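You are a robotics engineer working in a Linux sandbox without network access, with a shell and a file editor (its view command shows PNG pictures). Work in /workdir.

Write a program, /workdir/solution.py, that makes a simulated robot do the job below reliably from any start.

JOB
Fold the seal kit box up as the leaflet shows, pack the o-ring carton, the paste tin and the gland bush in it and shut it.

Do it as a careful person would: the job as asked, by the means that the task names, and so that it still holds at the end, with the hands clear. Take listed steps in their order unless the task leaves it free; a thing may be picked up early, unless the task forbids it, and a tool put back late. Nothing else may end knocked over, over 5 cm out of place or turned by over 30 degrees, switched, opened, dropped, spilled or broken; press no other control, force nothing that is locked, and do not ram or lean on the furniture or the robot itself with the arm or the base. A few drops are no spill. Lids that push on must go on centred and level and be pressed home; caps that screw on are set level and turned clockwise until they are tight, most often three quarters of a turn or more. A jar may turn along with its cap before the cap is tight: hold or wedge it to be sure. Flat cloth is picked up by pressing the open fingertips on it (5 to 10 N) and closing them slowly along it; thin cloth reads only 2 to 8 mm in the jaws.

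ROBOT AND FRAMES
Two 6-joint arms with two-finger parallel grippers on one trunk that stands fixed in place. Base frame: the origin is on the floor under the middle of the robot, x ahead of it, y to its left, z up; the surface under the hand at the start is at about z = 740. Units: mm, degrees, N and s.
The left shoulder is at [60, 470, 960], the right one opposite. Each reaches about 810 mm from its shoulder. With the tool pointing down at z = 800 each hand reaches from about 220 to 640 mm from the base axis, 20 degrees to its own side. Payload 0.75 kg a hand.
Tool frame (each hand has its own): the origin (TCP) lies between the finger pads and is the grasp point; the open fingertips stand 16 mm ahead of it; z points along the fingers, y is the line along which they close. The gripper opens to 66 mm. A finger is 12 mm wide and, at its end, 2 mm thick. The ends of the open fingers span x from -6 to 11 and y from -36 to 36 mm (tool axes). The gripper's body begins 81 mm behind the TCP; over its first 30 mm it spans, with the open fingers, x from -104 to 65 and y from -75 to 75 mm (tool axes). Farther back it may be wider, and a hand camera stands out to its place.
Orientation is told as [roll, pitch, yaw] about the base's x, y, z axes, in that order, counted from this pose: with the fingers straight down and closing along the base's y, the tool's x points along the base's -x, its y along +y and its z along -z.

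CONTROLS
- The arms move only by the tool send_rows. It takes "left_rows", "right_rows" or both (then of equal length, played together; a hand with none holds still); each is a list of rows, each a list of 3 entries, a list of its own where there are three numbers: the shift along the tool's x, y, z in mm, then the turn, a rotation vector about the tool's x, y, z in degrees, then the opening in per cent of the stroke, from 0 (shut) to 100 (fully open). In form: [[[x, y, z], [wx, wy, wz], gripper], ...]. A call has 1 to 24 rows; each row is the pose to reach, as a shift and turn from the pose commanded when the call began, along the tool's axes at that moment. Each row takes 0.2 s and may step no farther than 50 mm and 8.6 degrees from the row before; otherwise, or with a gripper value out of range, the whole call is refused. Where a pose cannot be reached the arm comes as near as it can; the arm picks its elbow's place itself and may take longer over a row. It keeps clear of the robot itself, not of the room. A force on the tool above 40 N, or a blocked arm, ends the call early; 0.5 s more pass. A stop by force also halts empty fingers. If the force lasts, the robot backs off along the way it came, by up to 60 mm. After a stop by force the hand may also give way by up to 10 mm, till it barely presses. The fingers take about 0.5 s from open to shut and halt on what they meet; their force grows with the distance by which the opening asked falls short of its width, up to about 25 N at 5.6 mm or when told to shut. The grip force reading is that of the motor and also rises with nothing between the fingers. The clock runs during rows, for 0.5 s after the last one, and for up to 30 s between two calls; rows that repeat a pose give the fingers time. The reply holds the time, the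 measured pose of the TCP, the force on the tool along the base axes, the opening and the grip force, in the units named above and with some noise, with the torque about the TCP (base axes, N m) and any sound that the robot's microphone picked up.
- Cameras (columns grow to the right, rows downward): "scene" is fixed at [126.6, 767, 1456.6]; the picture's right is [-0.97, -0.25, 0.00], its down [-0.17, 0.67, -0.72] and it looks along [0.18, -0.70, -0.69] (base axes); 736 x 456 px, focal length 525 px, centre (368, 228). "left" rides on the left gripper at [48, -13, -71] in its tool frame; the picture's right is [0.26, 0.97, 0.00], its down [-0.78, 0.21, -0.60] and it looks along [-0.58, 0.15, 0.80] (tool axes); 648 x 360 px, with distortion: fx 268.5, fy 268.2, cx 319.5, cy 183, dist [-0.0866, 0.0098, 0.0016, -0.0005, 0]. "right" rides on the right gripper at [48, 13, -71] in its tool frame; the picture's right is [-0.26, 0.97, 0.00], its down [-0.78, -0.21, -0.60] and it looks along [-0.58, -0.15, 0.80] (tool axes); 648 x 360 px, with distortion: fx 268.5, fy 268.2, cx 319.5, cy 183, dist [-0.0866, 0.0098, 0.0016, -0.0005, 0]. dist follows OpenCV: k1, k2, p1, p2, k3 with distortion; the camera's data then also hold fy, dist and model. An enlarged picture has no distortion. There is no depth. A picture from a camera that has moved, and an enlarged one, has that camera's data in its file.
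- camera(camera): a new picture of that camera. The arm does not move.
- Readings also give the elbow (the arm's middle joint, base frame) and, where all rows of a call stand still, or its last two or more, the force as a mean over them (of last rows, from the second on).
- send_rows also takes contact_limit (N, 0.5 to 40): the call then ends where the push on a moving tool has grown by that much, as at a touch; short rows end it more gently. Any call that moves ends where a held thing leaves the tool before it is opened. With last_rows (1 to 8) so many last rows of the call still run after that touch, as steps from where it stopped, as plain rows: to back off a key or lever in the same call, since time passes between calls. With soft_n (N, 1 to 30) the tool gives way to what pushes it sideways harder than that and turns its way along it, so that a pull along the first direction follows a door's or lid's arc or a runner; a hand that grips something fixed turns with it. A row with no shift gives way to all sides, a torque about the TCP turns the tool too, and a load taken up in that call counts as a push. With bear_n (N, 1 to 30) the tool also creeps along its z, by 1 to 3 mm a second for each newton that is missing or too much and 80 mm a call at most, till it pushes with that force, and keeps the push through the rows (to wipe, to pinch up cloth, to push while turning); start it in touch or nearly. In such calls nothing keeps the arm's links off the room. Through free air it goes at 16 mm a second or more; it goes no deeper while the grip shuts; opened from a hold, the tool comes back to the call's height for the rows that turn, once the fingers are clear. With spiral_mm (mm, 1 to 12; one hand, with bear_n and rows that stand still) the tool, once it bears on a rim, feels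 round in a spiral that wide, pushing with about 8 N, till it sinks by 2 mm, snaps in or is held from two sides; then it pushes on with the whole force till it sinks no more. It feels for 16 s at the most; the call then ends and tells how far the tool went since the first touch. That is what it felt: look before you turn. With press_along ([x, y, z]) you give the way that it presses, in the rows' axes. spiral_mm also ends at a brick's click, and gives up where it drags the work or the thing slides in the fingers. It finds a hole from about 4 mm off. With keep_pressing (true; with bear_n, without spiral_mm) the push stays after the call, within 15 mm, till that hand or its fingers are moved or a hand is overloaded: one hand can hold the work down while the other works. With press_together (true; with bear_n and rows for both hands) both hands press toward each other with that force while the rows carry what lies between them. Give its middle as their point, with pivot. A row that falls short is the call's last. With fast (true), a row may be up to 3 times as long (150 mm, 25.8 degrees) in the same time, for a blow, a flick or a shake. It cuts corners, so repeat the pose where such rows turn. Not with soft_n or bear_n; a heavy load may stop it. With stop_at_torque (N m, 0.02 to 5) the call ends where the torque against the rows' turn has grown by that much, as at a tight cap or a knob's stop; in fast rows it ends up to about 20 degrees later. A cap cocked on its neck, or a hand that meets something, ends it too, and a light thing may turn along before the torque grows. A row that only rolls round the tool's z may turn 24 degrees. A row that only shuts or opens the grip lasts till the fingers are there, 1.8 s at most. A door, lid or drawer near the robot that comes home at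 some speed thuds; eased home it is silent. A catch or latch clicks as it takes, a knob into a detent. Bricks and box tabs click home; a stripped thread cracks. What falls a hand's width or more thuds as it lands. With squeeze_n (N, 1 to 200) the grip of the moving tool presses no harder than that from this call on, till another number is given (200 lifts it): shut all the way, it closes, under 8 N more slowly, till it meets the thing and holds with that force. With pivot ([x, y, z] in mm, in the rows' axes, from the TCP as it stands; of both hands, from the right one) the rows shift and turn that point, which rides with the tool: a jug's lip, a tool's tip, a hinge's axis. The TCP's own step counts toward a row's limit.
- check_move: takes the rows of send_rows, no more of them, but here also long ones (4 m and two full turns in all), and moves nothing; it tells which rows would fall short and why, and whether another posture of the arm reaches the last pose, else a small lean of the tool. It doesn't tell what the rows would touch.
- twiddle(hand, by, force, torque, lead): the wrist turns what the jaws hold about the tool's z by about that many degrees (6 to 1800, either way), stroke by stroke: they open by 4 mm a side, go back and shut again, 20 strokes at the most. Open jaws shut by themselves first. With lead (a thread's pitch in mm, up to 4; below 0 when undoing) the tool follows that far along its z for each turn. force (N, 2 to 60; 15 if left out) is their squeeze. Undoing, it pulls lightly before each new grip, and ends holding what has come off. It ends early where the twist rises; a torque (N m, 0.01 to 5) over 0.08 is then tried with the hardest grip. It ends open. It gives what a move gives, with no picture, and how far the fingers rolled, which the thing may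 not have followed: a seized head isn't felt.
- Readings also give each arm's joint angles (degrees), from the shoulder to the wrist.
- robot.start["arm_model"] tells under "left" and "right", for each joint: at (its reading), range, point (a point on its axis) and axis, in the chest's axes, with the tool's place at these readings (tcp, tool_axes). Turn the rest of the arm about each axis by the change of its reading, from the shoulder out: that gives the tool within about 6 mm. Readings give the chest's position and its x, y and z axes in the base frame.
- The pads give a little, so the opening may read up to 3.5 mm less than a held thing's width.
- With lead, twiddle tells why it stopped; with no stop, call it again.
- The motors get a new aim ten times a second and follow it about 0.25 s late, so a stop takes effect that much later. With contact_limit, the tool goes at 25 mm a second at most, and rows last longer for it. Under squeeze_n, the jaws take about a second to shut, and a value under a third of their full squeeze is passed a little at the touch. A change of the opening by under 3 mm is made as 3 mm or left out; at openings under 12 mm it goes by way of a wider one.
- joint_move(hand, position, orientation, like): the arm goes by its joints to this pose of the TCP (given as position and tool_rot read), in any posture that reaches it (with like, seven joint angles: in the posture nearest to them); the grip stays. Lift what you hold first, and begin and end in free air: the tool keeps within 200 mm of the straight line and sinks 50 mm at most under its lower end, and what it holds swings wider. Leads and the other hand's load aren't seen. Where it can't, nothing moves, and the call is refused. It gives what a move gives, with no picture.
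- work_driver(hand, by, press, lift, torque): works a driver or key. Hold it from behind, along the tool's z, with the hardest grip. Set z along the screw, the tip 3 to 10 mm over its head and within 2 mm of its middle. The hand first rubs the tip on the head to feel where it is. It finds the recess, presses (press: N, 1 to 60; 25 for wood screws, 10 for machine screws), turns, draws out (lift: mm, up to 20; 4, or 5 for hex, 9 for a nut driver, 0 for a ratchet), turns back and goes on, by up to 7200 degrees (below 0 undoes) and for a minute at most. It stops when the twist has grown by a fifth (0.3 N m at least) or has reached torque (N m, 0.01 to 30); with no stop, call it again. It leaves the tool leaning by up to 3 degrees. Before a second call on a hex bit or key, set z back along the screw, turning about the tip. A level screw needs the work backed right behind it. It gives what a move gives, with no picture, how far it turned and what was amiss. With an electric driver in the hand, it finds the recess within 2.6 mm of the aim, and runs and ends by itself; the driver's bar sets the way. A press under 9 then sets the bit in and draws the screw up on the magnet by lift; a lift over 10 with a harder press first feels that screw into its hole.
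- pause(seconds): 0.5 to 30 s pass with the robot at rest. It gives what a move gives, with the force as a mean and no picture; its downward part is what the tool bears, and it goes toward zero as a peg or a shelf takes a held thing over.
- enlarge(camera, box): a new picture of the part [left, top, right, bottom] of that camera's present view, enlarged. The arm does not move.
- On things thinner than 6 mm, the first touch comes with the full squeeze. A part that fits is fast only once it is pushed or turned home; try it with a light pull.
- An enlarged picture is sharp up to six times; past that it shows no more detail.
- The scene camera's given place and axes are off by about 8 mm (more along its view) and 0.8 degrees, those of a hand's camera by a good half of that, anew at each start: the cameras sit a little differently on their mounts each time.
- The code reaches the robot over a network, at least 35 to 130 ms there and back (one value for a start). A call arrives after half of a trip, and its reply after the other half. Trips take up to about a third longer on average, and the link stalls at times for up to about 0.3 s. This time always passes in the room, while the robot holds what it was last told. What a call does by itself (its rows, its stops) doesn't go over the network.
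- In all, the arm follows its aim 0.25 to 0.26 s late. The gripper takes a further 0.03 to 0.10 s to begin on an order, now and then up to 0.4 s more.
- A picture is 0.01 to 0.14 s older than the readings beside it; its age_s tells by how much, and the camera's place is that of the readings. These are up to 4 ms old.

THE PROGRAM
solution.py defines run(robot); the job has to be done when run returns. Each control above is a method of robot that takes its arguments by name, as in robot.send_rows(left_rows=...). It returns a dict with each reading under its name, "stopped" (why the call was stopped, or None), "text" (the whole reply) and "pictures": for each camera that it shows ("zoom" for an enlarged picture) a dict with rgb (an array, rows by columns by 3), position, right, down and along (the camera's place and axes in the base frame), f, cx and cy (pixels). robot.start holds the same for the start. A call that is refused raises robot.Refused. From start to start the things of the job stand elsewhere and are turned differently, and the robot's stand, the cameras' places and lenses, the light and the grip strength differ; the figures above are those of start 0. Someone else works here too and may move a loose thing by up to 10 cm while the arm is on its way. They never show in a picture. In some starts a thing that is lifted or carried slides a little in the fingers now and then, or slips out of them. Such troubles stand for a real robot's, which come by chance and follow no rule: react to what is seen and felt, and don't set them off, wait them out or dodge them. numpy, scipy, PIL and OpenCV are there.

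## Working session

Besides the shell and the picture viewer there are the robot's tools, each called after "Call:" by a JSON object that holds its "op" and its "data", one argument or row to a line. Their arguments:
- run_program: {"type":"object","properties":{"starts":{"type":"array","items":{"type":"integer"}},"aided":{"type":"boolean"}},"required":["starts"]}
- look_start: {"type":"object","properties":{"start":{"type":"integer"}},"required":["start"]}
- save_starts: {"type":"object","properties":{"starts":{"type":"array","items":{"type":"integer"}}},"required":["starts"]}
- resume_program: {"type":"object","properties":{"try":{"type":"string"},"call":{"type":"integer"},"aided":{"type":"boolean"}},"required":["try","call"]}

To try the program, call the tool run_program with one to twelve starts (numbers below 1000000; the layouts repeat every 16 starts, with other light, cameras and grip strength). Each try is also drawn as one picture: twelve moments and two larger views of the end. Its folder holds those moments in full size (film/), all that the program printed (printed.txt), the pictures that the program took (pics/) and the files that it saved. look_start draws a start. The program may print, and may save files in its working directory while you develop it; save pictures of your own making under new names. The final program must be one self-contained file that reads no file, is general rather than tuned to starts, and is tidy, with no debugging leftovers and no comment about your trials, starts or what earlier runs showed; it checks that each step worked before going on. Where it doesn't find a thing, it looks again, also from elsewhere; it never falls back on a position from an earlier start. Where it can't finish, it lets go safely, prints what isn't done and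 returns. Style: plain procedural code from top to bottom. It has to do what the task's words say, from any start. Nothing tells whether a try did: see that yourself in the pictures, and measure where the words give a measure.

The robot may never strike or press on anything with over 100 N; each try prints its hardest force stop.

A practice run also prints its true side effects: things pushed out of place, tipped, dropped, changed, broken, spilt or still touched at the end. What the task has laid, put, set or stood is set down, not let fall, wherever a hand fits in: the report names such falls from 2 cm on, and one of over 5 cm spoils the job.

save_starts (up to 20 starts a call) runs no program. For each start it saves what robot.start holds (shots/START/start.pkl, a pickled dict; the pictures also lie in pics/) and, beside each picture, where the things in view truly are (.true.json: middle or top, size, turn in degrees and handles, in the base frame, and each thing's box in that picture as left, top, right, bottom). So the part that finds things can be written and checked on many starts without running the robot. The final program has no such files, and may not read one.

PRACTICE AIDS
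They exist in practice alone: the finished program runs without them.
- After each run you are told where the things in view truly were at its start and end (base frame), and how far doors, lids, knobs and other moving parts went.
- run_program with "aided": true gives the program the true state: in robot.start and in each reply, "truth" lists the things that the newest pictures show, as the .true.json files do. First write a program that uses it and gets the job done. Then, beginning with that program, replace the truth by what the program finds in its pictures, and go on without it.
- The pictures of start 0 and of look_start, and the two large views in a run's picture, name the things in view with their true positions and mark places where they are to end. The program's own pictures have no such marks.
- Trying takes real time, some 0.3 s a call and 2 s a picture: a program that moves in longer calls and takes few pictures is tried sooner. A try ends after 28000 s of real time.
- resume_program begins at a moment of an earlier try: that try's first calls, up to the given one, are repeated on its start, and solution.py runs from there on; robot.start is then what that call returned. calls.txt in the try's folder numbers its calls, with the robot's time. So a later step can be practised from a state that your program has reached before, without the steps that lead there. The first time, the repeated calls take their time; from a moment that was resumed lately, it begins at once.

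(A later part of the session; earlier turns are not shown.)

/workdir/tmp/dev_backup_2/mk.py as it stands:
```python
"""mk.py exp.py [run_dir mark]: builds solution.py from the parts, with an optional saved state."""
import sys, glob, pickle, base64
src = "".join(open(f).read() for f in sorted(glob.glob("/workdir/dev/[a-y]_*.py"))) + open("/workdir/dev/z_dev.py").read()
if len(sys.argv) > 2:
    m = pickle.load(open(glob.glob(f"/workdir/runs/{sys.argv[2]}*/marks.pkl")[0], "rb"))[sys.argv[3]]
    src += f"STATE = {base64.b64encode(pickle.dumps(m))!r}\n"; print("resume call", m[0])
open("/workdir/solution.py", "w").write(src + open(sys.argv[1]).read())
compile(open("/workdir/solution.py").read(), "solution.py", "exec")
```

```bash
cd /workdir && cat dev/g_ears.py dev/h_front.py dev/i_lid.py
```

```text
# ---------------------------------------------------------------- folding a panel that stands free, with the box held

FLOOR_SPOTS = [(0, 30), (0, -30), (-30, 40), (30, 40), (-30, -40), (0, 60), (0, -55), (0, -110), (0, -165), (-35, -170), (35, -170), (0, 110), (0, 170)]


def panel_grip(point, bearing, side):
    """Tool pose in a panel's frame with the fingertips at a point of it, pointing along a bearing in its plane."""
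    z = np.array([cos(bearing), sin(bearing), 0])
    return tip_at(np.r_[point, CARD / 2], np.column_stack([np.cross(UP * side, z), UP * side, z]))


def grip_poses(key, grip, angles):
    return [panel_poses(S["box"], {**S["angles"], key: a})[key] @ grip for a in angles]


def plan_turn(key, peak, grips, holders):
    start = max(S["angles"][key], -20)
    things = [(s, 0) for s in box_shape((key,), True) + item_shapes()]
    for grip in grips:
        for h in HANDS:
            poses = grip_poses(key, grip, np.linspace(start, peak, 7))
            ends = [T @ pose([0, 0, d]) for T in grip_poses(key, grip, (start, peak * KEEPS)) for d in (-40, 0)]
            qs = postures(h, poses, 3, things)
            wide = qs and postures(h, ends, 24, things)
            holder = wide and holders(OTHER[h], swept(h, qs + wide, 24))
            if holder:
                return h, grip, holder
    return None


def turn_panel(h, key, grip, peak):
    """Take a panel by its faces, turn it far past its place, keep it there till the crease sets, and ease it back."""
    start = max(S["angles"][key], -20)
    T = grip_poses(key, grip, [start])[0]
    go(h, ik(h, T @ pose([0, 0, -40])), (24 + 1.3 * (start - S["angles"][key])) / 0.66)
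    play({h: through(h, [T @ pose([0, 0, -22])], step=8)})
    settle(h)
    play({h: through(h, [T], step=7) + [(ik(h, T), 0, NONE)] * 4}, squeeze_n=200)
    note(key, h, "pinched", S[h]["width"], tr())
    if 0.8 < S[h]["width"] < 7 and play({h: through(h, grip_poses(key, grip, np.linspace(start, peak, 24)[1:]), step=30)}):
        take_readings(S["robot"].pause(seconds=20))
        note("held", S[h]["width"], tr())
        play({h: through(h, grip_poses(key, grip, np.linspace(peak, peak * KEEPS, 10)[1:]), step=30)})
        S["angles"][key] = KEEPS * peak
    let_go(h, 24)


def fold_ear(key, peak):
    out, along = (1 if "far" in key else -1), (1 if "back" in key else -1)
    grips = [panel_grip((out * 123.5, along * 113), 90 + out * 90 + lean_by, side) for lean_by in (0, 15, -15) for side in (1, -1)]
    h, grip, holder = with_room(lambda: plan_turn(key, peak, grips, lambda o, things: plan_holder(o, FLOOR_SPOTS, things)))
    park(h)
    hold_down(OTHER[h], holder)
    turn_panel(h, key, grip, peak)
    lift_off(OTHER[h])


# ---------------------------------------------------------------- the front wall

INSIDE_SPOTS = [(0, 20), (-30, 30), (30, 30), (0, 45), (-30, 50)]


def strip_angles():
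    return np.array([S["angles"][k] for k in STRIP])


def on_strip(angles, u, radius, out=0.0):
    """In the box's frame: a point off the inner wall's outer face, at a distance from its crease."""
    return tf(panel_poses(np.eye(4), dict(zip(STRIP, angles)))["inner"], [u, -139.4 - radius, -out])


def across(point, tilt, hold, finger, width):
    """Pose astride the front wall, tilted outward, with the outer (1) or inner (-1) fingertip at a point of the box."""
    return jaw(S["box"] @ pose(NONE, rz(-90)), rz(90) @ point, -tilt, hold, finger, width)


def plan_strip(poses, width, tilts, spots):
    """The right hand's way of doing a run of poses, and the left hand's hold on the floor meanwhile."""
    things = [(s, 2) for s in box_shape(STRIP, True)] + [(s, 3) for s in item_shapes()]
    for cant in (0, 14, -14, 26, -26):
        for tilt in tilts:
            for u in spots:
                for side in (1, -1):
                    qs = postures("right", poses(u, tilt, (side, cant)), width, things)
                    holder = qs and plan_holder("left", INSIDE_SPOTS, swept("right", qs, width))
                    if holder:
                        return u, tilt, (side, cant), holder
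    return None


def raise_front():
    """With a finger under its end, swing the front strip up against the sides."""
    start = strip_angles()

    def at(u, tilt, hold, share, out=0.0):
        bent = start + (np.array([93, 16, 16]) - start) * [min(1.0, share * 1.15), share, share]
        edge, slope = on_strip(bent, u, 51.2, out), max(bent.sum(), 90 - tilt)
        under = min(20.0, (on_strip(start, u, 51.2)[2] - 4) / sin(max(start.sum(), 90 - tilt)))
        return across(edge + under * np.array([0, cos(slope), -sin(slope)]), tilt, hold, 1, 66)

    def before(*way):
        return pose(-24 * S["box"][:3, 1]) @ at(*way, 0)

    def poses(*way):
        return [raised(before(*way), 35), before(*way)] + [at(*way, s) for s in (0, 0.3, 0.6, 1)]
    *way, holder = with_room(lambda: plan_strip(poses, 66, (40, 48, 30), (0, -25, 25, -50, 50)))
    h = "right"
    hold_down("left", holder, 27)
    go(h, ik(h, raised(before(*way), 35)), 100)
    settle(h)
    play({h: through(h, [before(*way)] + [at(*way, s) for s in np.linspace(0, 1, 17)])})
    note("raised", tr())
    take_readings(S["robot"].pause(seconds=15))
    play({h: through(h, [at(*way, s) for s in np.linspace(1, 0.5, 7)] + [at(*way, 0.5, 10), at(*way, 0.5, 10) @ pose([0, 0, -35])])})
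    lift_off("left")
    S["angles"]["front"] = 50.0
    look("front", (S["box"], dict(S["angles"], front=start[0])))


def astride(u, tilt, hold, stage):
    """Pose and opening of the hand as it sinks over the double wall, from stage 0 to 3."""
    width, height, share = (np.interp(stage, range(4), k) for k in ([30, 27, 27, 24], [45, 38, 26, 15], [1, 0.8, 0.3, 0]))
    return across(np.array([u, np.interp(stage, [0, 1], [-90, -81]), height - width * sin(tilt * share)]), tilt * share, hold, 1, width), width


def start_roll(poses):
    """Hold the floor down and bring the right hand to the first of some poses; tell its way of doing them."""
    *way, holder = with_room(lambda: plan_strip(lambda *way: poses(*way) + [astride(*way, s)[0] for s in range(4)], 34, (24,), (0,)))
    hold_down("left", holder, 28)
    go("right", ik("right", poses(*way)[0]), 34 / 0.66)
    settle("right")
    return way


def roll_front():
    """The inner finger rolls the inner wall over the ears while the outer one backs the front wall."""
    h, start = "right", strip_angles()
    knots = np.array([start, [91, *start[1:] + 5], [91, max(45, start[1] + 10), start[2] + 14], [91, 90, start[2] + 20]])

    def over(u, tilt, hold, stage, out=0.0):
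        bent = [np.interp(stage, range(4), k) for k in knots.T]
        return across(on_strip(bent, u, 12, out + np.interp(stage, [0, 0.8, 1, 2], [16, 6, 4, 2])), tilt, hold, -1, 34)

    way = start_roll(lambda *way: [raised(over(*way, 0, 12), 45)] + [over(*way, s) for s in range(4)])
    play({h: through(h, [over(*way, 0, 12)] + [over(*way, s) for s in np.linspace(0, 1, 8)], step=8)})
    finger = [4.5, -way[2][0] * 17, 16]
    show(h, "over", finger)
    for stage, force in zip((1.2, 1.5, 1.8, 2.1, 2.4, 2.7, 3, 3, 3, 3), (6, 9, 11, 12, 13, 14, 16, 19, 22, 25)):
        push = S["box"][:3, :3] @ rx(np.interp(stage, [1, 2, 3], [45, 18, 5])) @ (-UP * force)
        play({h: [(ik(h, over(*way, stage)), 34 / 0.66, push)] * 2})
        show(h, f"f{force}", finger)
        if tf(inv(S["box"]) @ here(h), finger)[2] < 46:
            break
    seat(h, way, force / 2)


def seat_again():
    way = start_roll(lambda *way: [raised(astride(*way, 0)[0], 35)])
    play({"right": through("right", [astride(*way, 0)[0]], step=6)})
    seat("right", way, 0)


def seat(h, way, push):
    """Clamp the double wall, lifting till its tabs clear the floor; then hold it lightly and push it down till they click."""
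    for stages in np.linspace(0, 3, 13)[1:].reshape(4, 3):
        play({h: [(ik(h, T), (w - 1) / 0.66, -UP * np.interp(s, [0, 1, 2], [push, 3, 0])) for s in stages for T, w in [astride(*way, s)]]})
        show(h, "down")
    T = aimed(h)
    for rise in (3, 7, 11, 15, 19, 23):
        play({h: [(ik(h, raised(T, rise)), 0, UP * rise / 3)] * 3}, squeeze_n=200)
        show(h, f"up{rise}")
        if S[h]["width"] < 9.5:
            break
    T = pose(here(h)[:3, 3], T[:3, :3])
    play({h: [(ik(h, T), 0, NONE)] * 5}, squeeze_n=10)
    for force in (6, 10, 14, 17, 20, 23, 26, 29):
        if S["clicks"] >= 2 or not play({h: [(ik(h, T), 0, -UP * force)] * 3}):
            break
        show(h, f"seat{force}")
    play({h: [(ik(h, T), 0, -UP * 4)] * 2})
    let_go(h, 27, 60)
    lift_off(OTHER[h])
    look_at_roll()


def look_at_roll():
    """See whether the double wall stands or has sprung open."""
    sprung = [(S["box"], dict(S["angles"], front=55.0, top=top, inner=30.0)) for top in (5.0, 45.0)]
    S["angles"].update(dict.fromkeys(LOCKED, 89.7))
    look("inner", *sprung)
    if is_rolled(S["angles"]):
        S["angles"].update(dict.fromkeys(LOCKED, 89.7))


def press_ridge():
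    """Press on top of the double wall till it is square."""
    def plan():
        for tilt in (0, 12, -12, 22, -22):
            for h in HANDS[::-1]:
                for side in (1, -1):
                    T = jaw(S["box"], [0, -77, 55 + SKIN], tilt, (side, 0), 1, 0)
                    qs = postures(h, [raised(T, 25), T], 0, neighbours(STRIP + FRONT_EARS))
                    if qs:
                        return h, qs
    h, qs = with_room(plan)
    park(OTHER[h])
    go(h, qs[0], 0)
    play({h: through(h, [raised(fk(h, qs[1]), 7)], step=6)})
    settle(h)
    for f in (0, 5, 10, 15, 20, 24, 28):
        play({h: [(qs[1], 0, -UP * f)] * 3})
        show(h, f"ridge{f}")
    take_readings(S["robot"].pause(seconds=15))
    show(h, "held")
    lift_off(h)
    look_at_roll()


# ---------------------------------------------------------------- the back wall and the lid

def plan_rock(turns):
    """A hold on the double front wall with which the tray can be turned about the back wall's crease."""
    for cant in (0, 14, -14, 26, -26):
        for h in HANDS:
            for u in (0, -35, 35):
                for side in (1, -1):
                    T = across(np.array([u, -78, 26]), 0, (side, cant), 1, 0)
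                    grasp = inv(S["box"]) @ T
                    things = [(s, 4) for s in item_shapes()]
                    ends = [rocked(S["box"], a) @ grasp @ pose([0, 0, -50]) for a in (0, turns[-1])]
                    way = np.concatenate([np.linspace(a, b, 6) for a, b in zip((0, *turns), turns)])
                    if postures(h, [rocked(S["box"], a) @ grasp for a in way], 10, things) and postures(h, ends, 34, things):
                        return h, grasp
    return None


def rock(tilts):
    """Take the tray by its double wall and turn it about the back wall's crease, which is kept down on the table.

    With two tilts, it is held at the first till the crease sets, and then eased back to the second."""
    turns = np.array(tilts) - floor_tilt()
    h, grasp = with_room(lambda: plan_rock(turns))
    start = S["box"]
    crease = tf(start, [0, 81.6, 0])

    def rows(a, b, force):
        poses = [rocked(start, c) @ grasp for c in np.linspace(a, b, int(abs(b - a) / 4) + 2)]
        return [(ik(h, T), 0, np.r_[-UP * force, np.cross(crease - tf(T, TIP), -UP * force) / 1000]) for T in poses]

    park(OTHER[h])
    go(h, ik(h, start @ grasp @ pose([0, 0, -50])), 34 / 0.66)
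    play({h: through(h, [start @ grasp @ pose([0, 0, -35])], step=8)})
    settle(h)
    play({h: through(h, [start @ grasp], step=7) + [(ik(h, start @ grasp), 0, NONE)] * 4}, squeeze_n=200)
    note("rock: width", S[h]["width"], tr())
    if 5 < S[h]["width"] < 14 and play({h: rows(0, turns[0], 3)}) and len(turns) > 1:
        take_readings(S["robot"].pause(seconds=20))
        note("held", S[h]["width"], tr())
        play({h: rows(*turns, 1)})
        S["angles"]["back"] = 40.0
    note("rocked", S[h]["width"], tr())
    let_go(h, 34, 50)
    flat, tipped = footing(), rocked(footing(), max(S["angles"]["back"], 20))
    S["box"], other = (tipped, flat) if tilts[-1] else (flat, tipped)
    look("back", (other, S["angles"]))


def on_lid(back, lid, out=3.0):
    """In the box's frame: a point off the lid's outer face, near its front."""
    return tf(panel_poses(np.eye(4), {"back": back, "lid": lid})["lid"], [0, 257, -out])


def on_flap(lid, flap, out=4.5):
    """In the box's frame: a point off the flap's outer face, with the back wall upright."""
    return tf(panel_poses(np.eye(4), {"back": 90, "lid": lid, "flap": flap})["flap"], [0, 309, -out])


def plan_shut():
    """The left hand's way of pushing the lid over, and the right hand's hold on the front wall and way of tucking the flap."""
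    back, lid, flap = (S["angles"][k] for k in ("back", "lid", "flap"))
    stages = [(back, lid, 30), (back, lid, 14), (max(back, 60), lid, 6), (88, lid + 6, 4), (90, max(lid, 30)), (90, 56),
              (90, 66), (90, 73), (90, 80), (90, 90)]
    tucks = [on_flap(56, min(flap, 90), 30), on_flap(56, min(flap, 90), 12), on_flap(56, 102), on_flap(66, 102), on_flap(73, 102), on_flap(79, 99)]
    things = [(s, 3) for s in item_shapes()]
    for tilt, other in ((0, 0), (12, 0), (-12, 0), (0, 12), (0, -12), (12, 12), (-12, -12), (22, 12), (-22, -12)):
        for side in (1, -1):
            poses = [S["box"] @ tip_at(on_lid(*stage), ry(-tilt) @ rx(-cant) @ lean(0, 0, 90 * side))
                     for stage, cant in zip(stages, (50, 50, 48, 42, 40, 38, 38, 38, 38, 25))]
            qs = postures("left", poses, 0, things)
            for turned in (1, -1) if qs else ():
                T = jaw(S["box"], [0, -81, 54 + SKIN], other, (turned, 40), 1, 0)
                pushes = [tip_at(tf(S["box"], p), T[:3, :3]) for p in tucks]
                hold = postures("right", [raised(T, 25), T], 0, things + swept("left", qs[4:6], 0))
                if hold and all(postures("right", [P], 0, things + swept("left", [q], 0)) for P, q in zip(pushes, [qs[5]] * 2 + qs[5:])):
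                    return poses, hold, pushes
    return None


def shut_lid():
    """The left hand pushes the lid over while the right one holds the front wall, and then tucks the flap in behind it."""
    poses, hold, pushes = with_room(plan_shut)
    h, o = "left", "right"
    park(h)
    go(o, hold[0], 0)
    play({o: through(o, [raised(fk(o, hold[1]), 7)], step=6)})
    settle(o)
    play({o: [(hold[1], 0, -UP * f) for f in (0, 0, 4, 8, 12, 12)]})
    show(o, "hold")
    go(h, ik(h, poses[0]), 0)
    settle(h)
    for i, T in enumerate(poses[1:6]):
        play({h: through(h, [T], step=8, push=-UP * np.interp(i, [2, 4], [0, 2]))})
        show(h, f"lid{i}", TIP)
    lift_off(o)
    play({o: through(o, pushes[:2], step=8)})
    show(o, "before", TIP)
    play({o: through(o, pushes[2:3], step=4)})
    show(o, "tucked", TIP)
    for T, P in zip(poses[6:9], pushes[3:]):
        A, B = aimed(h), aimed(o)
        play({h: [(ik(h, blend(A, T, s)), 0, -2 * UP) for s in np.linspace(0, 1, 6)[1:]],
              o: [(ik(o, blend(B, P, s)), 0, NONE) for s in np.linspace(0, 1, 6)[1:]]})
        show(h, "down", TIP); show(o, "down", TIP)
    lift_off(o)
    show(h, "free", TIP)
    for f in (2, 5, 9, 14, 19, 24):
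        play({h: through(h, [poses[-1]], step=5, push=-UP * f) + [(ik(h, poses[-1]), 0, -UP * f)] * 2})
        show(h, f"home{f}", TIP)
    take_readings(S["robot"].pause(seconds=20))
    show(h, "held", TIP)
    lift_off(h)
    show(h, "off", TIP)
    ajar = [(S["box"], dict(S["angles"], back=back, lid=lid)) for back, lid in ((S["angles"]["back"], S["angles"]["lid"]), (55.0, 45.0), (80.0, 70.0))]
    S["angles"].update(back=88.5, lid=92.0, flap=87.0)
    look("lid", *ajar)
```

```bash
cd /workdir && cat dev/j_pack.py dev/k_job.py dev/z_dev.py dev/mk.py dev/x38.py
```

```text
# ---------------------------------------------------------------- packing

SQUEEZE = {"o-ring carton": 7, "paste tin": 12, "gland bush": 12}
TRAY_SPOTS = sorted(product(range(-48, 49, 12), range(-40, 45, 12)), key=lambda s: -s[0] - 1.5 * s[1])
HANDY_SPOTS = sorted(product(range(260, 480, 30), range(-260, -140, 25)), key=lambda s: np.hypot(s[0] - 330, s[1] + 200))
SLACK = 9           # how much wider than a thing the fingers open in the tray


def item_grasp(T, R):
    """Tool pose with the fingertips on both sides of a thing, just over what it stands on."""
    return pose(T[:3, 3] + UP * (10 + 5 * abs(R[2, 0])) - R @ [4.5, 0, 10], R)


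def carry_poses(A, B):
    """From a grasp up, over the tray's walls and down to another."""
    high = [pose(T[:3, 3] - T[:3, 2] * (TABLE + 85 - T[2, 3]) / -T[2, 2], T[:3, :3]) for T in (A, B)]
    return [A, *(blend(*high, s) for s in np.linspace(0, 1, 7)), B]


def ways_to_pick(name):
    """For each hand, tilt and roll with which a thing can be set down: the grasps, at that tilt or a little more, that take it."""
    start, things, ways = S["items"][name], [(s, 4) for s in item_shapes(name)], {}
    for h, tilt, roll in product(HANDS[::-1], (0, 12, 24, 36), (0, 180)):
        bearings = homeward(h, start[:3, 3]) + np.array(sorted(range(-90, 91, 10), key=abs))
        grasps = [item_grasp(start, lean(b, tilt, roll)) for b in (yaw_of(start) + np.array([0, 180]) if name == "o-ring carton" else bearings)]
        ways[h, tilt, roll] = [T for T in grasps if postures(h, [T, T @ pose([0, 0, -40])], 66, things, 0)][::3]
    return {(h, tilt, roll): grasps + ways.get((h, tilt + 12, roll), []) for (h, tilt, roll), grasps in ways.items()}


def way_to(name, picks, point):
    """The hand, its poses and the thing's pose at the end, for taking a thing to a point in the tray or on the bench."""
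    width, others, to_box = ITEMS[name][1] + SLACK, item_shapes(name), inv(S["box"])
    things, tips, inside = [(s, 3) for s in box_shape(standing=True) + others], join(*fingers(width))[2], in_tray(pose(point))
    for turn, h in product((0, 15, -15, 30, -30, 45, -45, 60, -60), HANDS[::-1]):
        bearing = yaw_of(S["box"]) + 15 * round((homeward(h, point) - yaw_of(S["box"])) / 15) + turn
        end = pose(point, rz(bearing))
        body = moved(end, ITEM_SHAPES[name])
        if inside and (np.abs(tf(to_box, body[2])[:, :2] - [0, 2]) > [72, 62]).any() or any(gap(body, s) < 6 for s in others):
            continue
        if not inside and any(gap(body, s) < 30 for s in others + box_shape() + [s for s, _ in S["fixtures"]]):
            continue
        for (hand, tilt, roll), grasps in picks.items():
            if hand == h and grasps:
                T = item_grasp(end, lean(bearing, tilt, roll))
                low = np.array([p for p in tf(to_box @ T, tips) if p[2] < 56])
                if (not inside or (np.abs(low[:, :2]) < [80, 71]).all()) and postures(h, [T], width, things):
                    for A in grasps:
                        if postures(h, [A], 66, things, 0) and postures(h, carry_poses(A, T), width, things, 0):
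                            return h, carry_poses(A, T), end
    return None


def plan_packing(names):
    """A way of packing the first of some things, as far into the tray as can be, that leaves room for the others."""
    name, start = names[0], S["items"][names[0]]
    if start.tobytes() not in S["picks"]:
        S["picks"][start.tobytes()] = ways_to_pick(name)
    ways = (way_to(name, S["picks"][start.tobytes()], tf(S["box"], [*spot, CARD])) for spot in TRAY_SPOTS)
    for way in islice(filter(None, ways), 6):
        S["items"][name] = way[2]
        rest = len(names) == 1 or plan_packing(names[1:])
        S["items"][name] = start
        if rest:
            return way
    return None


def find_item(name):
    """Look for a thing where it was last seen, then all over the bench; tell whether it was found."""
    last, views = S["items"].pop(name, pose([420, -130, TABLE])), []
    spots = [last[:2, 3], last[:2, 3], (300, -140), (450, -150), (590, -150), (450, 20), S["box"][:2, 3], (300, 20)]
    for i, spot in enumerate(spots):
        views += survey("left" if i == 1 or spot[1] > 0 and i else "right", spot, 280 if i < 2 else 340)
        barred = [S["fixtures"][1][0]] + item_shapes()
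        area = np.r_[last[:2, 3] - 25, last[:2, 3] + 25] if i == 0 else (190, -380, 740, 330)
        T, score = seek(name, views, area, barred=barred) if views else (None, 0)
        note("item", name, i, T if T is None else T[:2, 3], score)
        if score > (0.5 if i < 3 and not in_tray(last) else 0.35):
            S["items"][name] = raised(T, CARD * in_tray(T))
            return True
    return False


def is_packed(name):
    """Whether a thing lies on the tray's floor, clear of where the wings and the tuck flap go."""
    body = moved(inv(S["box"]) @ S["items"][name], ITEM_SHAPES[name])
    return (np.abs(body[2][:, :2] - [0, 4]) < [75, 69]).all()


def carry(h, name, poses):
    """Take a held thing from the first pose through the others; tell whether it got there."""
    for leg in (poses[1:2], poses[2:-1], [poses[-1] @ pose([0, 0, -26])], poses[-1:]):
        if leg[0] is poses[-1]:
            settle(h)
        if not play({h: through(h, leg, step=6 if len(leg) == 1 else 14)}, resume=0) or not is_held(h, name):
            return False
    return True


def is_held(h, name):
    return abs(S[h]["width"] - ITEMS[name][1] + 1) < 5


def move_item(name, h, poses, end):
    """Take a thing and set it down elsewhere; if it meets something on the way, it is put back."""
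    start = S["items"][name]
    park(OTHER[h])
    go(h, ik(h, poses[0] @ pose([0, 0, -60])), 100)
    T, score = seek(name, [take_picture(h)], np.r_[start[:2, 3] - 20, start[:2, 3] + 20], start[2, 3])
    note("over", name, T[:2, 3] - start[:2, 3], score)
    if score < 0.3 or apart(T, start)[0] > 5:
        return
    play({h: through(h, [poses[0] @ pose([0, 0, -28])], step=8)})
    settle(h)
    play({h: through(h, poses[:1], step=6)})
    play({h: [(S[h]["aim"], 0, NONE)] * 8}, resume=0, squeeze_n=SQUEEZE[name])
    note("grasp", name, S[h]["width"])
    if is_held(h, name) and carry(h, name, poses):
        S["items"][name] = end
    elif is_held(h, name):
        nearest = min(range(2, len(poses) - 1), key=lambda i: apart(poses[i], here(h))[0])
        carry(h, name, [here(h), *poses[nearest::-1]])
    note("carried", S[h]["width"], S["items"][name] is end)
    let_go(h, min(66, max(ITEMS[name][1], S[h]["width"]) + SLACK - 1), 70)
    look("floor")


def put_aside():
    """Move the loose thing that is most in the box's way to where it is easy to take; tell whether there was one."""
    unhandy = [k for k, T in S["items"].items() if not in_tray(T) and (T[1, 3] > -130 or T[0, 3] > 500)]
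    for name in sorted(unhandy, key=lambda k: -S["items"][k][1, 3]):
        picks = find_item(name) and ways_to_pick(name)
        way = picks and next(filter(None, (way_to(name, picks, np.r_[spot, TABLE]) for spot in HANDY_SPOTS)), None)
        if way:
            note("aside", name, way[2][:2, 3])
            move_item(name, *way)
            return True
    return False


def pack(name):
    for _ in range(6):
        if not find_item(name):
            raise Failed(f"the {name} was not found")
        if is_packed(name):
            return
        names = [name] + [k for k in ITEMS if k != name and k in S["items"] and not is_packed(k)]
        move_item(name, *with_room(lambda: plan_packing(names), (350, 55, 8), 15))
    raise Failed(f"the {name} could not be packed")


# ---------------------------------------------------------------- the job

def fold_sides():
    flat = [key for key in ("far", "near") if S["angles"][key] < 80]
    if len(flat) == 2 and not plan_stroke("far") and plan_stroke("near"):
        flat.reverse()
    for i, key in enumerate(flat):
        S["wish"] = {"near": (395, 200, 3), "far": (370, 210, 5)}[key] if i else None
        fold(key, overfold, 148, 85)
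        mark(key)


def fold_ears():
    S["wish"] = (370, 210, 5)
    for key in ("far back ear", "near back ear", *FRONT_EARS):
        fold(key, fold_ear, 148, 80)


def fold_front():
    for _ in range(7):
        if S["angles"]["front"] < 35:
            start_crease("inner")
            mark("started")
            raise_front()
        elif not is_rolled(S["angles"]):
            mark("raised")
            S.update(wish=(345, 60, 20), clicks=0)
            roll_front()
        elif S["clicks"] < 2:
            mark("rolled")
            seat_again()
        else:
            press_ridge()
            if is_rolled(S["angles"]):
                return
    raise Failed("the double wall's tabs do not click home")


def fold_back():
    S["wish"] = (390, 70, 3)
    for _ in range(4):
        if floor_tilt() > 25:
            return
        rock((96, 56))
    raise Failed("the back wall's crease does not set")


def fold_lid_flaps():
    for key, peak, least in (("far wing", 150, 83), ("near wing", 150, 83), ("flap", 138, 74)):
        fold(key, overfold, peak, least)
        mark(key)


def pack_all():
    for _ in range(3):
        if floor_tilt() > 5:
            rock((0,))
    if floor_tilt() > 5:
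        raise Failed("the tray does not lie flat")
    for name in ITEMS:
        pack(name)
        mark(name)


def shut_box():
    for _ in range(3):
        shut_lid()
        angles = S["angles"]
        if angles["back"] > 80 and angles["back"] + angles["lid"] > 173 and min(angles[k] for k in family("lid")) > 60:
            return
    raise Failed("the lid does not stay shut")


STEPS = (("finding the box", find_blank), ("finding the things", find_things), ("folding the sides up", fold_sides),
         ("folding the ears in", fold_ears), ("rolling the front wall", fold_front), ("folding the back wall up", fold_back),
         ("folding the wings and the flap in", fold_lid_flaps), ("packing", pack_all), ("shutting the lid", shut_box))


def withdraw():
    """Let go of whatever the hands hold or press on, and take them away."""
    for h in HANDS:
        try:
            if here(h)[2, 3] < TABLE + 170:
                let_go(h, min(66, S[h]["width"] + 20))
            park(h)
        except (Failed, S["robot"].Refused) as trouble:
            print(trouble)


def do_step(step):
    """Do a step, starting it anew from a fresh look if it goes wrong; tell what went wrong last, if it was not done."""
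    for attempt in range(3):
        try:
            if attempt and step is not find_blank:
                look("floor")
            return step()
        except (Failed, S["robot"].Refused) as trouble:
            reason = str(trouble)
            note("TROUBLE", reason)
            S.update(wish=None, spare=0)
            withdraw()
    return reason


def run(robot):
    begin(robot)
    for i, (_, step) in enumerate(STEPS):
        reason = do_step(step)
        if reason:
            print(f"Stopped because {reason}. Not done: {', '.join(name for name, _ in STEPS[i:])}.")
            return
    withdraw()
    print("The box is folded, packed and shut.")
import pickle, copy, base64, faulthandler, sys, os
np.set_printoptions(precision=1, suppress=True, linewidth=170)
_print = print
def note(*a):
    with open("notes.txt", "a") as f: _print(*a, file=f)
print = note
class Dev:
    """Wraps the robot: numbers the calls, keeps the replies, and saves checkpoints."""
    def __init__(s, robot, n0=0, limit=900):
        faulthandler.dump_traceback_later(limit, exit=True, file=sys.__stderr__)
        s.r, s.n, s.start, s.Refused, s.last, s.marks, s.truth = robot, n0, robot.start, robot.Refused, robot.start, {}, {}
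        s.note(robot.start); s.log = []
    def note(s, r):
        s.fresh = {t["name"].replace("seal kit box ", ""): t for t in r.get("truth", [])}; s.truth.update(s.fresh)
    def __getattr__(s, k):
        f = getattr(s.r, k)
        def g(**kw):
            r = f(**kw); s.n += 1; s.last = r; s.note(r)
            if k == "send_rows":
                for h in HANDS:
                    if h + "_rows" in kw: s.log.append(dict(n=s.n, h=h, told=S[h]["told"].copy(), rows=kw[h + "_rows"], T=read_pose(h, r), j=r[h + "_joint angles"], F=r[h + "_contact_force"], M=r[h + "_torque"], stopped=r["stopped"], aim=S[h]["aim"], drag=S[h]["drag"]))
            for line in r["text"].split("\n"):
                if any(w in line for w in ("sound", "click", "thud", "hear")): print("  SOUND", s.n, line)
            return r
        return g
def mark(name):
    d = S["robot"]; d.marks[name] = (d.n, copy.deepcopy({k: v for k, v in S.items() if k != "robot"}))
    pickle.dump(d.marks, open("marks.pkl", "wb")); pickle.dump(d.log, open("log.pkl", "wb")); print("MARK", name, "call", d.n, "t", d.last.get("t"))
def restore(robot, limit=900):
    n, st = pickle.loads(base64.b64decode(STATE)); S.update(st); S["robot"] = Dev(robot, n, limit)
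    for h in HANDS: S[h].setdefault("trim", NONE); S[h].setdefault("unsure", False)
SHORT = {"left side": "near", "right side": "far", "left front ear": "nearF", "right front ear": "farF", "left back ear": "nearB", "right back ear": "farB", "front wall": "front", "wall top": "top", "inner wall": "inner", "back wall": "back", "lid": "lid", "lid flap": "flap", "left lid wing": "nearW", "right lid wing": "farW"}
def tr():
    f = S["robot"].fresh; b = f.get("seal kit box")
    return " ".join(f"{SHORT[k]}={t['now']:.1f}" for k, t in sorted(f.items()) if k in SHORT and abs(t["now"]) > 0.5) + (f" box {b['centre']} {b['yaw']} t{b['tilt']}" if b else "")
def true_box():
    b = S["robot"].truth["seal kit box"]; return pose([b["centre"][0], b["centre"][1], TABLE], rz(b["yaw"]))
def show(h, tag="", tip=(4.5, 0, 16)):
    B = inv(S["box"]); a, m = tf(B @ aimed(h), tip), tf(B @ here(h), tip)
    print(f"#{S['robot'].n}", tag, h[0], "at", m, "err", m - a, "F", B[:3, :3] @ S[h]["force"], "w", S[h]["width"], "|", tr())
def snap(size=300): pass
def snap2(size=300):
    sc = S["robot"].start["pictures"].get("scene") or S["scene"]
    d = tf(S["box"], [0, 30, 40]) - sc["position"]; z = d @ sc["along"]
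    x, y = sc["f"] * (d @ sc["right"]) / z + sc["cx"], sc["f"] * (d @ sc["down"]) / z + sc["cy"]
    w = size * sc["f"] / z; hh = w * 0.62
    x, y = np.clip(x, w, 736 - w), np.clip(y, hh, 456 - hh)
    S["robot"].enlarge(camera="scene", box=[int(x - w), int(y - hh), int(x + w), int(y + hh)]); print("  snap", S["robot"].n, tr())
LONG = {"left side": "near", "right side": "far", "left front ear": "near front ear", "right front ear": "far front ear", "left back ear": "near back ear", "right back ear": "far back ear", "front wall": "front", "wall top": "top", "inner wall": "inner", "back wall": "back", "lid": "lid", "lid flap": "flap", "left lid wing": "near wing", "right lid wing": "far wing"}
def true_state(t, angles):
    """Box pose and angles from a truth dict, in the calibrated frame."""
    angles = dict(angles, **{n: t[k]["now"] for k, n in LONG.items() if k in t})
    P = panel_poses(np.eye(4), angles); a, b = [], []
    for k, n in LONG.items():
        if k in t and "ear" not in n and "wing" not in n: a.append(tf(P[n], [*PANELS[n][1], 1.5])); b.append(t[k]["pivot"])
    if "seal kit box" in t: a.append([0, 0, 1.5]); b.append(t["seal kit box"]["centre"])
    if len(a) < 2: return None, angles
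    a, b = np.array(a), np.array(b)
    tilt = t["seal kit box"]["tilt"] if "seal kit box" in t else floor_tilt()
    R = np.eye(4) if tilt < 4 else rocked(np.eye(4), tilt)
    a = tf(R, a)[:, :2]; b = b[:, :2]; A, B = a - a.mean(0), b - b.mean(0)
    yaw = np.degrees(np.arctan2((A[:, 0] * B[:, 1] - A[:, 1] * B[:, 0]).sum(), (A * B).sum()))
    return S.get("M", np.eye(4)) @ pose([*(b.mean(0) - rz(yaw)[:2, :2] @ a.mean(0)), 740], rz(yaw)) @ R, angles
def tie():
    b = S["robot"].truth["seal kit box"]; S["M"] = S["box"] @ inv(pose([*b["centre"][:2], 740], rz(b["yaw"])))
def where(): return f"box {S['box'][:3, 3]} {yaw_of(S['box']):.1f} tilt {floor_tilt():.1f}"
def note_truth(key):
    t = S.pop("seen", {}); S["looks"] = S.get("looks", 0) + 1
    line = f"look {S['looks']} {key} call {S['robot'].n} t {S['robot'].last.get('t')} clear {S['clearness']:.2f} {where()} " + " ".join(f"{SHORT[k]}={S['angles'][n]:.0f}" for k, n in LONG.items() if abs(S["angles"][n]) > 1.5)
    box, angles = true_state(t, S["angles"]) if t else (None, None)
    if box is not None:
        d = inv(rocked(box, -np.degrees(np.arctan2(-box[2, 1], box[2, 2])))) @ footing()
        line += f" || OFF {d[0, 3]:.1f} {d[1, 3]:.1f} {yaw_of(d):.1f} " + " ".join(f"{SHORT[k]}:{S['angles'][n]:.0f}/{angles[n]:.0f}" for k, n in LONG.items() if abs(S["angles"][n] - angles[n]) > 3)
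    pickle.dump(dict(box=box, angles=angles, truth=t, key=key, est=(S["box"], S["angles"]), n=S["robot"].n), open(f"look_{S['looks']:03d}.pkl", "wb"))
    note(line); S["robot"].marks[f"look{S['looks']}"] = (S["robot"].n, copy.deepcopy({k: v for k, v in S.items() if k != "robot"}))
_look = look
def look(key, *others):
    S["seen"] = {}; S["tag"] = (S.get("looks", 0) + 1, key); S["guesses"] = copy.deepcopy([(S["box"], S["angles"]), *others])
    try: _look(key, *others)
    finally: S["tag"] = None

_take_picture = take_picture
def take_picture(h, *a):
    v = _take_picture(h, *a); d = S["robot"]; S.setdefault("seen", {}).update(d.fresh)
    rec = {k: x for k, x in v.items() if k not in ("rgb", "free")}
    rec.update(png=cv2.imencode(".png", v["rgb"])[1], width=S[h]["width"], n=d.n, truth=d.fresh, tag=S.get("tag"), state={k: copy.deepcopy(S[k]) for k in ("box", "angles", "items", "left", "right", "M", "guesses") if k in S})
    pickle.dump(rec, open(f"view_{d.n:04d}.pkl", "wb"))
    return v
def steps(first, last=99):
    import traceback
    try:
        for _, step in STEPS[first:last]:
            reason = do_step(step)
            if reason: note("END", reason); _print("NOT DONE", step.__name__, reason); mark("end"); return
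            if step is find_blank and S["robot"].truth: tie()
            mark(step.__name__)
        withdraw(); _print("DONE")
    except Exception: note("END", traceback.format_exc()[-900:]); _print("CRASH"); mark("end")
"""mk.py exp.py [run_dir mark]: builds solution.py from the parts, with an optional saved state; mk.py final: without dev lines."""
import sys, glob, pickle, base64, re
src = "".join(open(f).read() for f in sorted(glob.glob("/workdir/dev/[a-y]_*.py")))
if sys.argv[1] == "final":
    src = "".join(l for l in src.splitlines(True) if not re.match(r"\s*(note|note_truth|show|mark)\(", l))
else:
    src += open("/workdir/dev/z_dev.py").read()
    if len(sys.argv) > 2:
        m = pickle.load(open(glob.glob(f"/workdir/runs/{sys.argv[2]}*/marks.pkl")[0], "rb"))[sys.argv[3]]
        src += f"STATE = {base64.b64encode(pickle.dumps(m))!r}\n"; print("resume call", m[0])
    src += open(sys.argv[1]).read()
compile(src, "solution.py", "exec")
open("/workdir/solution.py", "w").write(src)
def run(robot):
    begin(Dev(robot, 0, 3000)); steps(0)
```

```bash
cd /workdir && cat dev/d_track.py
```

```text
# ---------------------------------------------------------------- following the box as it is folded

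KEYS = list(PANELS)
CHANCE = 0.42       # the strength that an edge has to pass to speak for a guess


def make_edges():
    """Points on the panels' outlines: the panel's number, the point, the outward normal, and the number of the crease or -1."""
    found = []
    for key, point, normal, off in zip(*rim_points(5.0)):
        on = [k for k in KEYS[1:] if off < 3 and key in (k, PANELS[k][0]) and abs(np.cross(np.r_[PANELS[k][2], 0], point - np.r_[PANELS[k][1], 0])[2]) < 1.5]
        found.append((KEYS.index(key), point * [1, 1, 0.5], normal, KEYS.index(on[0]) if on else -1))
    return [np.array(column) for column in zip(*found)]


def make_faces():
    """For each panel, a map in steps of 1 mm of where it is."""
    faces = np.zeros((len(KEYS), 540, 290), np.uint8)
    for face, key in zip(faces, KEYS):
        cv2.fillPoly(face, [np.round(np.array(PANELS[key][3]) + [145, 200]).astype(np.int32)], 1)
    return np.array([cv2.erode(face, np.ones((3, 3))) for face in faces])


EDGES, FACES = make_edges(), make_faces()


def family(key):
    """A panel with all that hang on it."""
    return [key] + [k for child in KEYS if PANELS[child][0] == key for k in family(child)]


def stacked(box, angles):
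    poses = panel_poses(box, angles)
    return np.array([poses[k] for k in KEYS])


def placed(poses, panels, points):
    return np.einsum("nij,nj->ni", poses[panels, :3, :3], points) + poses[panels, :3, 3]


def edges_in_sight(view, box, angles, keys=KEYS):
    """The edge points of some panels that a camera sees: their panels' numbers, and their places and outward normals on them."""
    poses, folds = stacked(box, angles), np.array([angles[k] for k in KEYS] + [0.0])
    use = np.isin(EDGES[0], [KEYS.index(k) for k in keys if k not in FRONT_EARS or not is_rolled(angles)]) & ((EDGES[3] < 0) | (folds[EDGES[3]] > 30))
    panels, points, normals, creases = (column[use] for column in EDGES)
    frames = np.linalg.inv(poses)
    eyes = frames[:, :3, :3] @ view["pose"][:3, 3] + frames[:, :3, 3]
    sight = eyes[panels] - points
    face = np.sign(sight[:, 2:])
    points = points + face * UP * np.where((creases >= 0) | ((sight * normals).sum(1) < 0), 1.5, -1.2)[:, None]
    points = points + normals * np.where(face > 0, -1.5, 1.0) * np.tan(np.radians(folds[creases].clip(0, 100) / 2))[:, None]
    world = placed(poses, panels, points)
    local = world @ frames[:, :3, :3].transpose(0, 2, 1) + frames[:, None, :3, 3]
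    rays = eyes[:, None] - local
    share = (CARD / 2 - local[..., 2]) / (rays[..., 2] + 1e-6)
    x, y = ((local[..., i] + share * rays[..., i] + shift).clip(0, size).round().astype(int) for i, shift, size in ((0, 145, 289), (1, 200, 539)))
    hidden = (FACES[np.arange(len(KEYS))[:, None], y, x] > 0) & (share > 0.002) & (share < 1)
    seen = ~hidden.any(0) & past_platform(view, world)
    return panels[seen], points[seen], normals[seen]


def with_slopes(view):
    """The view with its camera's pose, and with how fast brightness and brownness change across its picture."""
    rgb, brown = balanced(view), brownness(view)
    slopes = [cv2.Sobel(image, cv2.CV_32F, *way) / 8 for image in (np.log(rgb[..., 0] + 0.05), brown) for way in ((1, 0), (0, 1))]
    free = cv2.erode(view["free"].astype(np.float32), np.ones((7, 7)))
    return dict(view, pose=camera_pose(view), slopes=np.dstack(slopes), where=np.dstack([free, cv2.dilate(brown, np.ones((7, 7)))]))


def edge_lines(view, poses, edges):
    """Where edge points lie in a picture, and the directions across their edges."""
    panels, points, normals = edges
    p, ahead = (project(view, view["pose"], placed(poses, panels, P)) for P in (points, points + np.cross(UP, normals)))
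    n = (ahead - p) @ [[0, 1], [-1, 0]]
    return p, n / (np.linalg.norm(n, axis=1)[:, None] + 1e-9)


def edge_strength(view, p, n, shifts):
    """How much the picture has of an edge of card at each shift along each line, from 0 to 1, and whether it shows the place."""
    pixels = p[:, None] + n[:, None] * shifts[:, None]
    slopes, where = sample(view["slopes"], pixels), sample(view["where"], pixels)
    across = np.abs((slopes.reshape(*pixels.shape[:2], 2, 2) * n[:, None, None]).sum(3)).sum(2)
    strength = cv2.GaussianBlur(across, (9, 1), 2.0, borderType=cv2.BORDER_REPLICATE) * where[..., 0] * where[..., 1]
    return strength / (strength + 0.04), where[..., 0] > 0.99


def support(views, box, angles, keys=KEYS, slack=2.0):
    """How many edge points of some panels the pictures bear out, and how many they show."""
    borne = shown = 0
    for view in views:
        edges = edges_in_sight(view, box, angles, keys)
        if len(edges[0]):
            strength, free = edge_strength(view, *edge_lines(view, stacked(box, angles), edges), np.arange(-slack, slack + 0.1, 0.5))
            free = free.all(1)
            borne, shown = borne + strength[free].max(1).sum(), shown + free.sum()
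    return borne, shown


def merit(views, box, angles, keys=KEYS):
    borne, shown = support(views, box, angles, keys)
    return borne - CHANCE * shown


def clearness(views, keys=KEYS):
    """The share of some panels' edges that the pictures bear out."""
    borne, shown = support(views, S["box"], S["angles"], keys)
    return borne / shown if shown > 8 else 1.0


def seek_angle(views, key, doubt):
    """Set a panel to the angle that the pictures bear out best; each degree of change has to be worth the doubt."""
    tipped, now = key == "back" and floor_tilt() > 5, S["angles"][key]
    states = [(rocked(footing(), a) if tipped else S["box"], {**S["angles"], key: a})
              for a in (now, *np.arange(-35 if "ear" in key else 0, 125, 2.5))]
    S["box"], S["angles"] = max(states, key=lambda state: merit(views, *state, KEYS if tipped else family(key)) -
                                doubt * min(abs(state[1][key] - now), 30))


def seek_place(views, reach, turn):
    """Shift the box to where the pictures bear its edges out best."""
    ticks, best = np.arange(-reach, reach + 1, 2.0), []
    shifts = np.stack(np.meshgrid(ticks, ticks, [0]), -1).reshape(-1, 3)
    for yaw in np.arange(-turn, turn + 0.1, 1.0):
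        box, total = pose(S["box"][:3, 3], rz(yaw) @ S["box"][:3, :3]), 0
        for view in views:
            edges, poses = edges_in_sight(view, box, S["angles"]), stacked(box, S["angles"])
            p, n = edge_lines(view, poses, edges)
            rates = np.stack([((edge_lines(view, pose(e) @ poses, edges)[0] - p) * n).sum(1) for e in np.eye(3)[:2]], 1)
            steps = np.arange(-3 * reach, 3 * reach + 0.1, 0.5)
            strength, free = edge_strength(view, p, n, steps)
            index = (2 * (rates @ shifts[:, :2].T + 3 * reach)).round().astype(int).clip(0, len(steps) - 1)
            total = total + np.take_along_axis((cv2.dilate(strength, np.ones((1, 5))) - CHANCE) * free, index, 1).sum(0)
        best.append((total.max(), pose(shifts[total.argmax()]) @ box))
    S["box"] = max(best, key=lambda b: b[0])[1]


def fit_box(views, spreads):
    """Refine the box's pose and angles, and the cameras' poses with them, on the edges found near where they should be."""
    start, tilt, before = footing(), floor_tilt(), dict(S["angles"])
    spread = np.r_[10, 10, 4, spreads, np.tile(np.repeat([0.6, 0.15], 3), len(views))]
    x = np.zeros(len(spread))

    def state(x):
        angles = {"floor": 0.0, **{k: before[k] + d for k, d in zip(KEYS[1:], x[3:])}}
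        box = rocked(start @ pose([*x[:2], 0], rz(x[2])), (tilt > 5) * (tilt + angles["back"] - before["back"]))
        return box, angles, [dict(view, pose=view["pose"] @ delta(y)) for view, y in zip(views, x[len(KEYS) + 2:].reshape(-1, 6))]

    for reach in (6, 5, 4, 3):
        box, angles, posed = state(x)
        found = []
        for view in posed:
            edges = edges_in_sight(view, box, angles)
            p, n = edge_lines(view, stacked(box, angles), edges)
            shifts = np.arange(-reach - 1, reach + 1.1, 0.5)
            strength, free = edge_strength(view, p, n, shifts)
            shift, best = best_shift(strength, shifts, 1.5 * reach)
            good = free.all(1) & (best > 0.35)
            found.append((edges[0][good], edges[1][good], (p + n * shift[:, None])[good], n[good]))

        def misses(x):
            box, angles, posed = state(x)
            poses = stacked(box, angles)
            return np.concatenate([((project(view, view["pose"], placed(poses, panels, points)) - targets) * n).sum(1) * 1.5 / reach
                                   for view, (panels, points, targets, n) in zip(posed, found)])
        x = refine(misses, x, spread, 0.6, 1)[0]
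    S["box"], S["angles"], views[:] = state(x)


def track(views, key, box, angles):
    """From a guess, find the box's state in pictures: how well it explains them, how clear they are, and the state."""
    S["box"], S["angles"], views = box, dict(angles), list(views)
    free = [k for k in KEYS[1:] if k not in LOCKED or not is_rolled(angles)]
    seek_place(views, 12, 4)
    for k in free:
        if k != "top" and (k == key or clearness(views, [k]) < 0.55):
            seek_angle(views, k, 0.15 * (k != key))
    fit_box(views, [15 if k == key and k in free else 3 if k in free else 0.1 for k in KEYS[1:]])
    angles = {k: 0.0 if a < 6 and angles[k] == 0 and k != key else max(a, -35 if "ear" in k else 0) for k, a in S["angles"].items()}
    return merit(views, S["box"], angles), clearness(views), S["box"], angles


# For each view of the box: the hand, and the swings, tilts and rolls from which it may look.
BOX_VIEWS = (("left", [(0, -10, 0), (0, 21, 180), (0, 0, 0), (0, 10, 0)]),
             ("left", [(swing, tilt, 0) for tilt in (20, 12, 30) for swing in (0, -20, 20)]),
             ("right", [(0, 15, 0), (0, 25, 0), (20, 30, 0), (0, 40, 0), (-20, 40, 0)]))


def view_box(h, ways, key, whole=False):
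    """A list with a picture of the floor and a panel, enlarged unless the whole view is asked for; empty if none can be taken."""
    poses = panel_poses(S["box"], S["angles"])
    keys = {"floor", key, *(STRIP if key in STRIP else ("lid", "flap") if key in family("back") else ())}
    points = np.vstack([tf(poses[k], SLABS[k][2]) for k in keys])
    park(OTHER[h])
    if not view_from(h, np.r_[(points.min(0) + points.max(0))[:2] / 2, TABLE + 20], 330, ways):
        return []
    around = np.vstack([points + d for d in ([25, 25, 50], [-25, -25, 0], [25, -25, 0], [-25, 25, 50])])
    return [with_slopes(take_picture(h, None if whole else around))]


def look(key, *others):
    """See where the box is and how its panels stand, one above all; others are poses and angles that it may have instead."""
    guesses, more = [(S["box"], S["angles"]), *others], []
    for attempt in range(3):
        start, views = (S["box"], S["angles"]), []
        for h, ways in BOX_VIEWS:
            views += view_box(h, ways, key) if len(views) < 2 + attempt else []
        fits = [track(views, key, *guess) for guess in guesses + more] if views else [(0, 0, *start)]
        _, clear, box, angles = max(fits, key=lambda fit: fit[0])
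        note("fits", key, len(views), [(round(float(f[0])), round(float(f[1]), 2)) for f in fits])
        S["box"], S["angles"] = start
        if clear > np.clip(S["clearness"] - 0.07, 0.63, 0.68) - 0.02 * attempt:
            shift_box(box)
            S.update(angles=angles, clearness=clear)
            note_truth(key)
            return
        for view in view_box(*BOX_VIEWS[0], "floor", True):
            more = [(match_box(view, match_box(view, box, angles, 130, 45), angles, 40, 9), angles) for box, angles in guesses]
            shift_box(more[0][0])
    raise Failed("the box was lost from sight")
```

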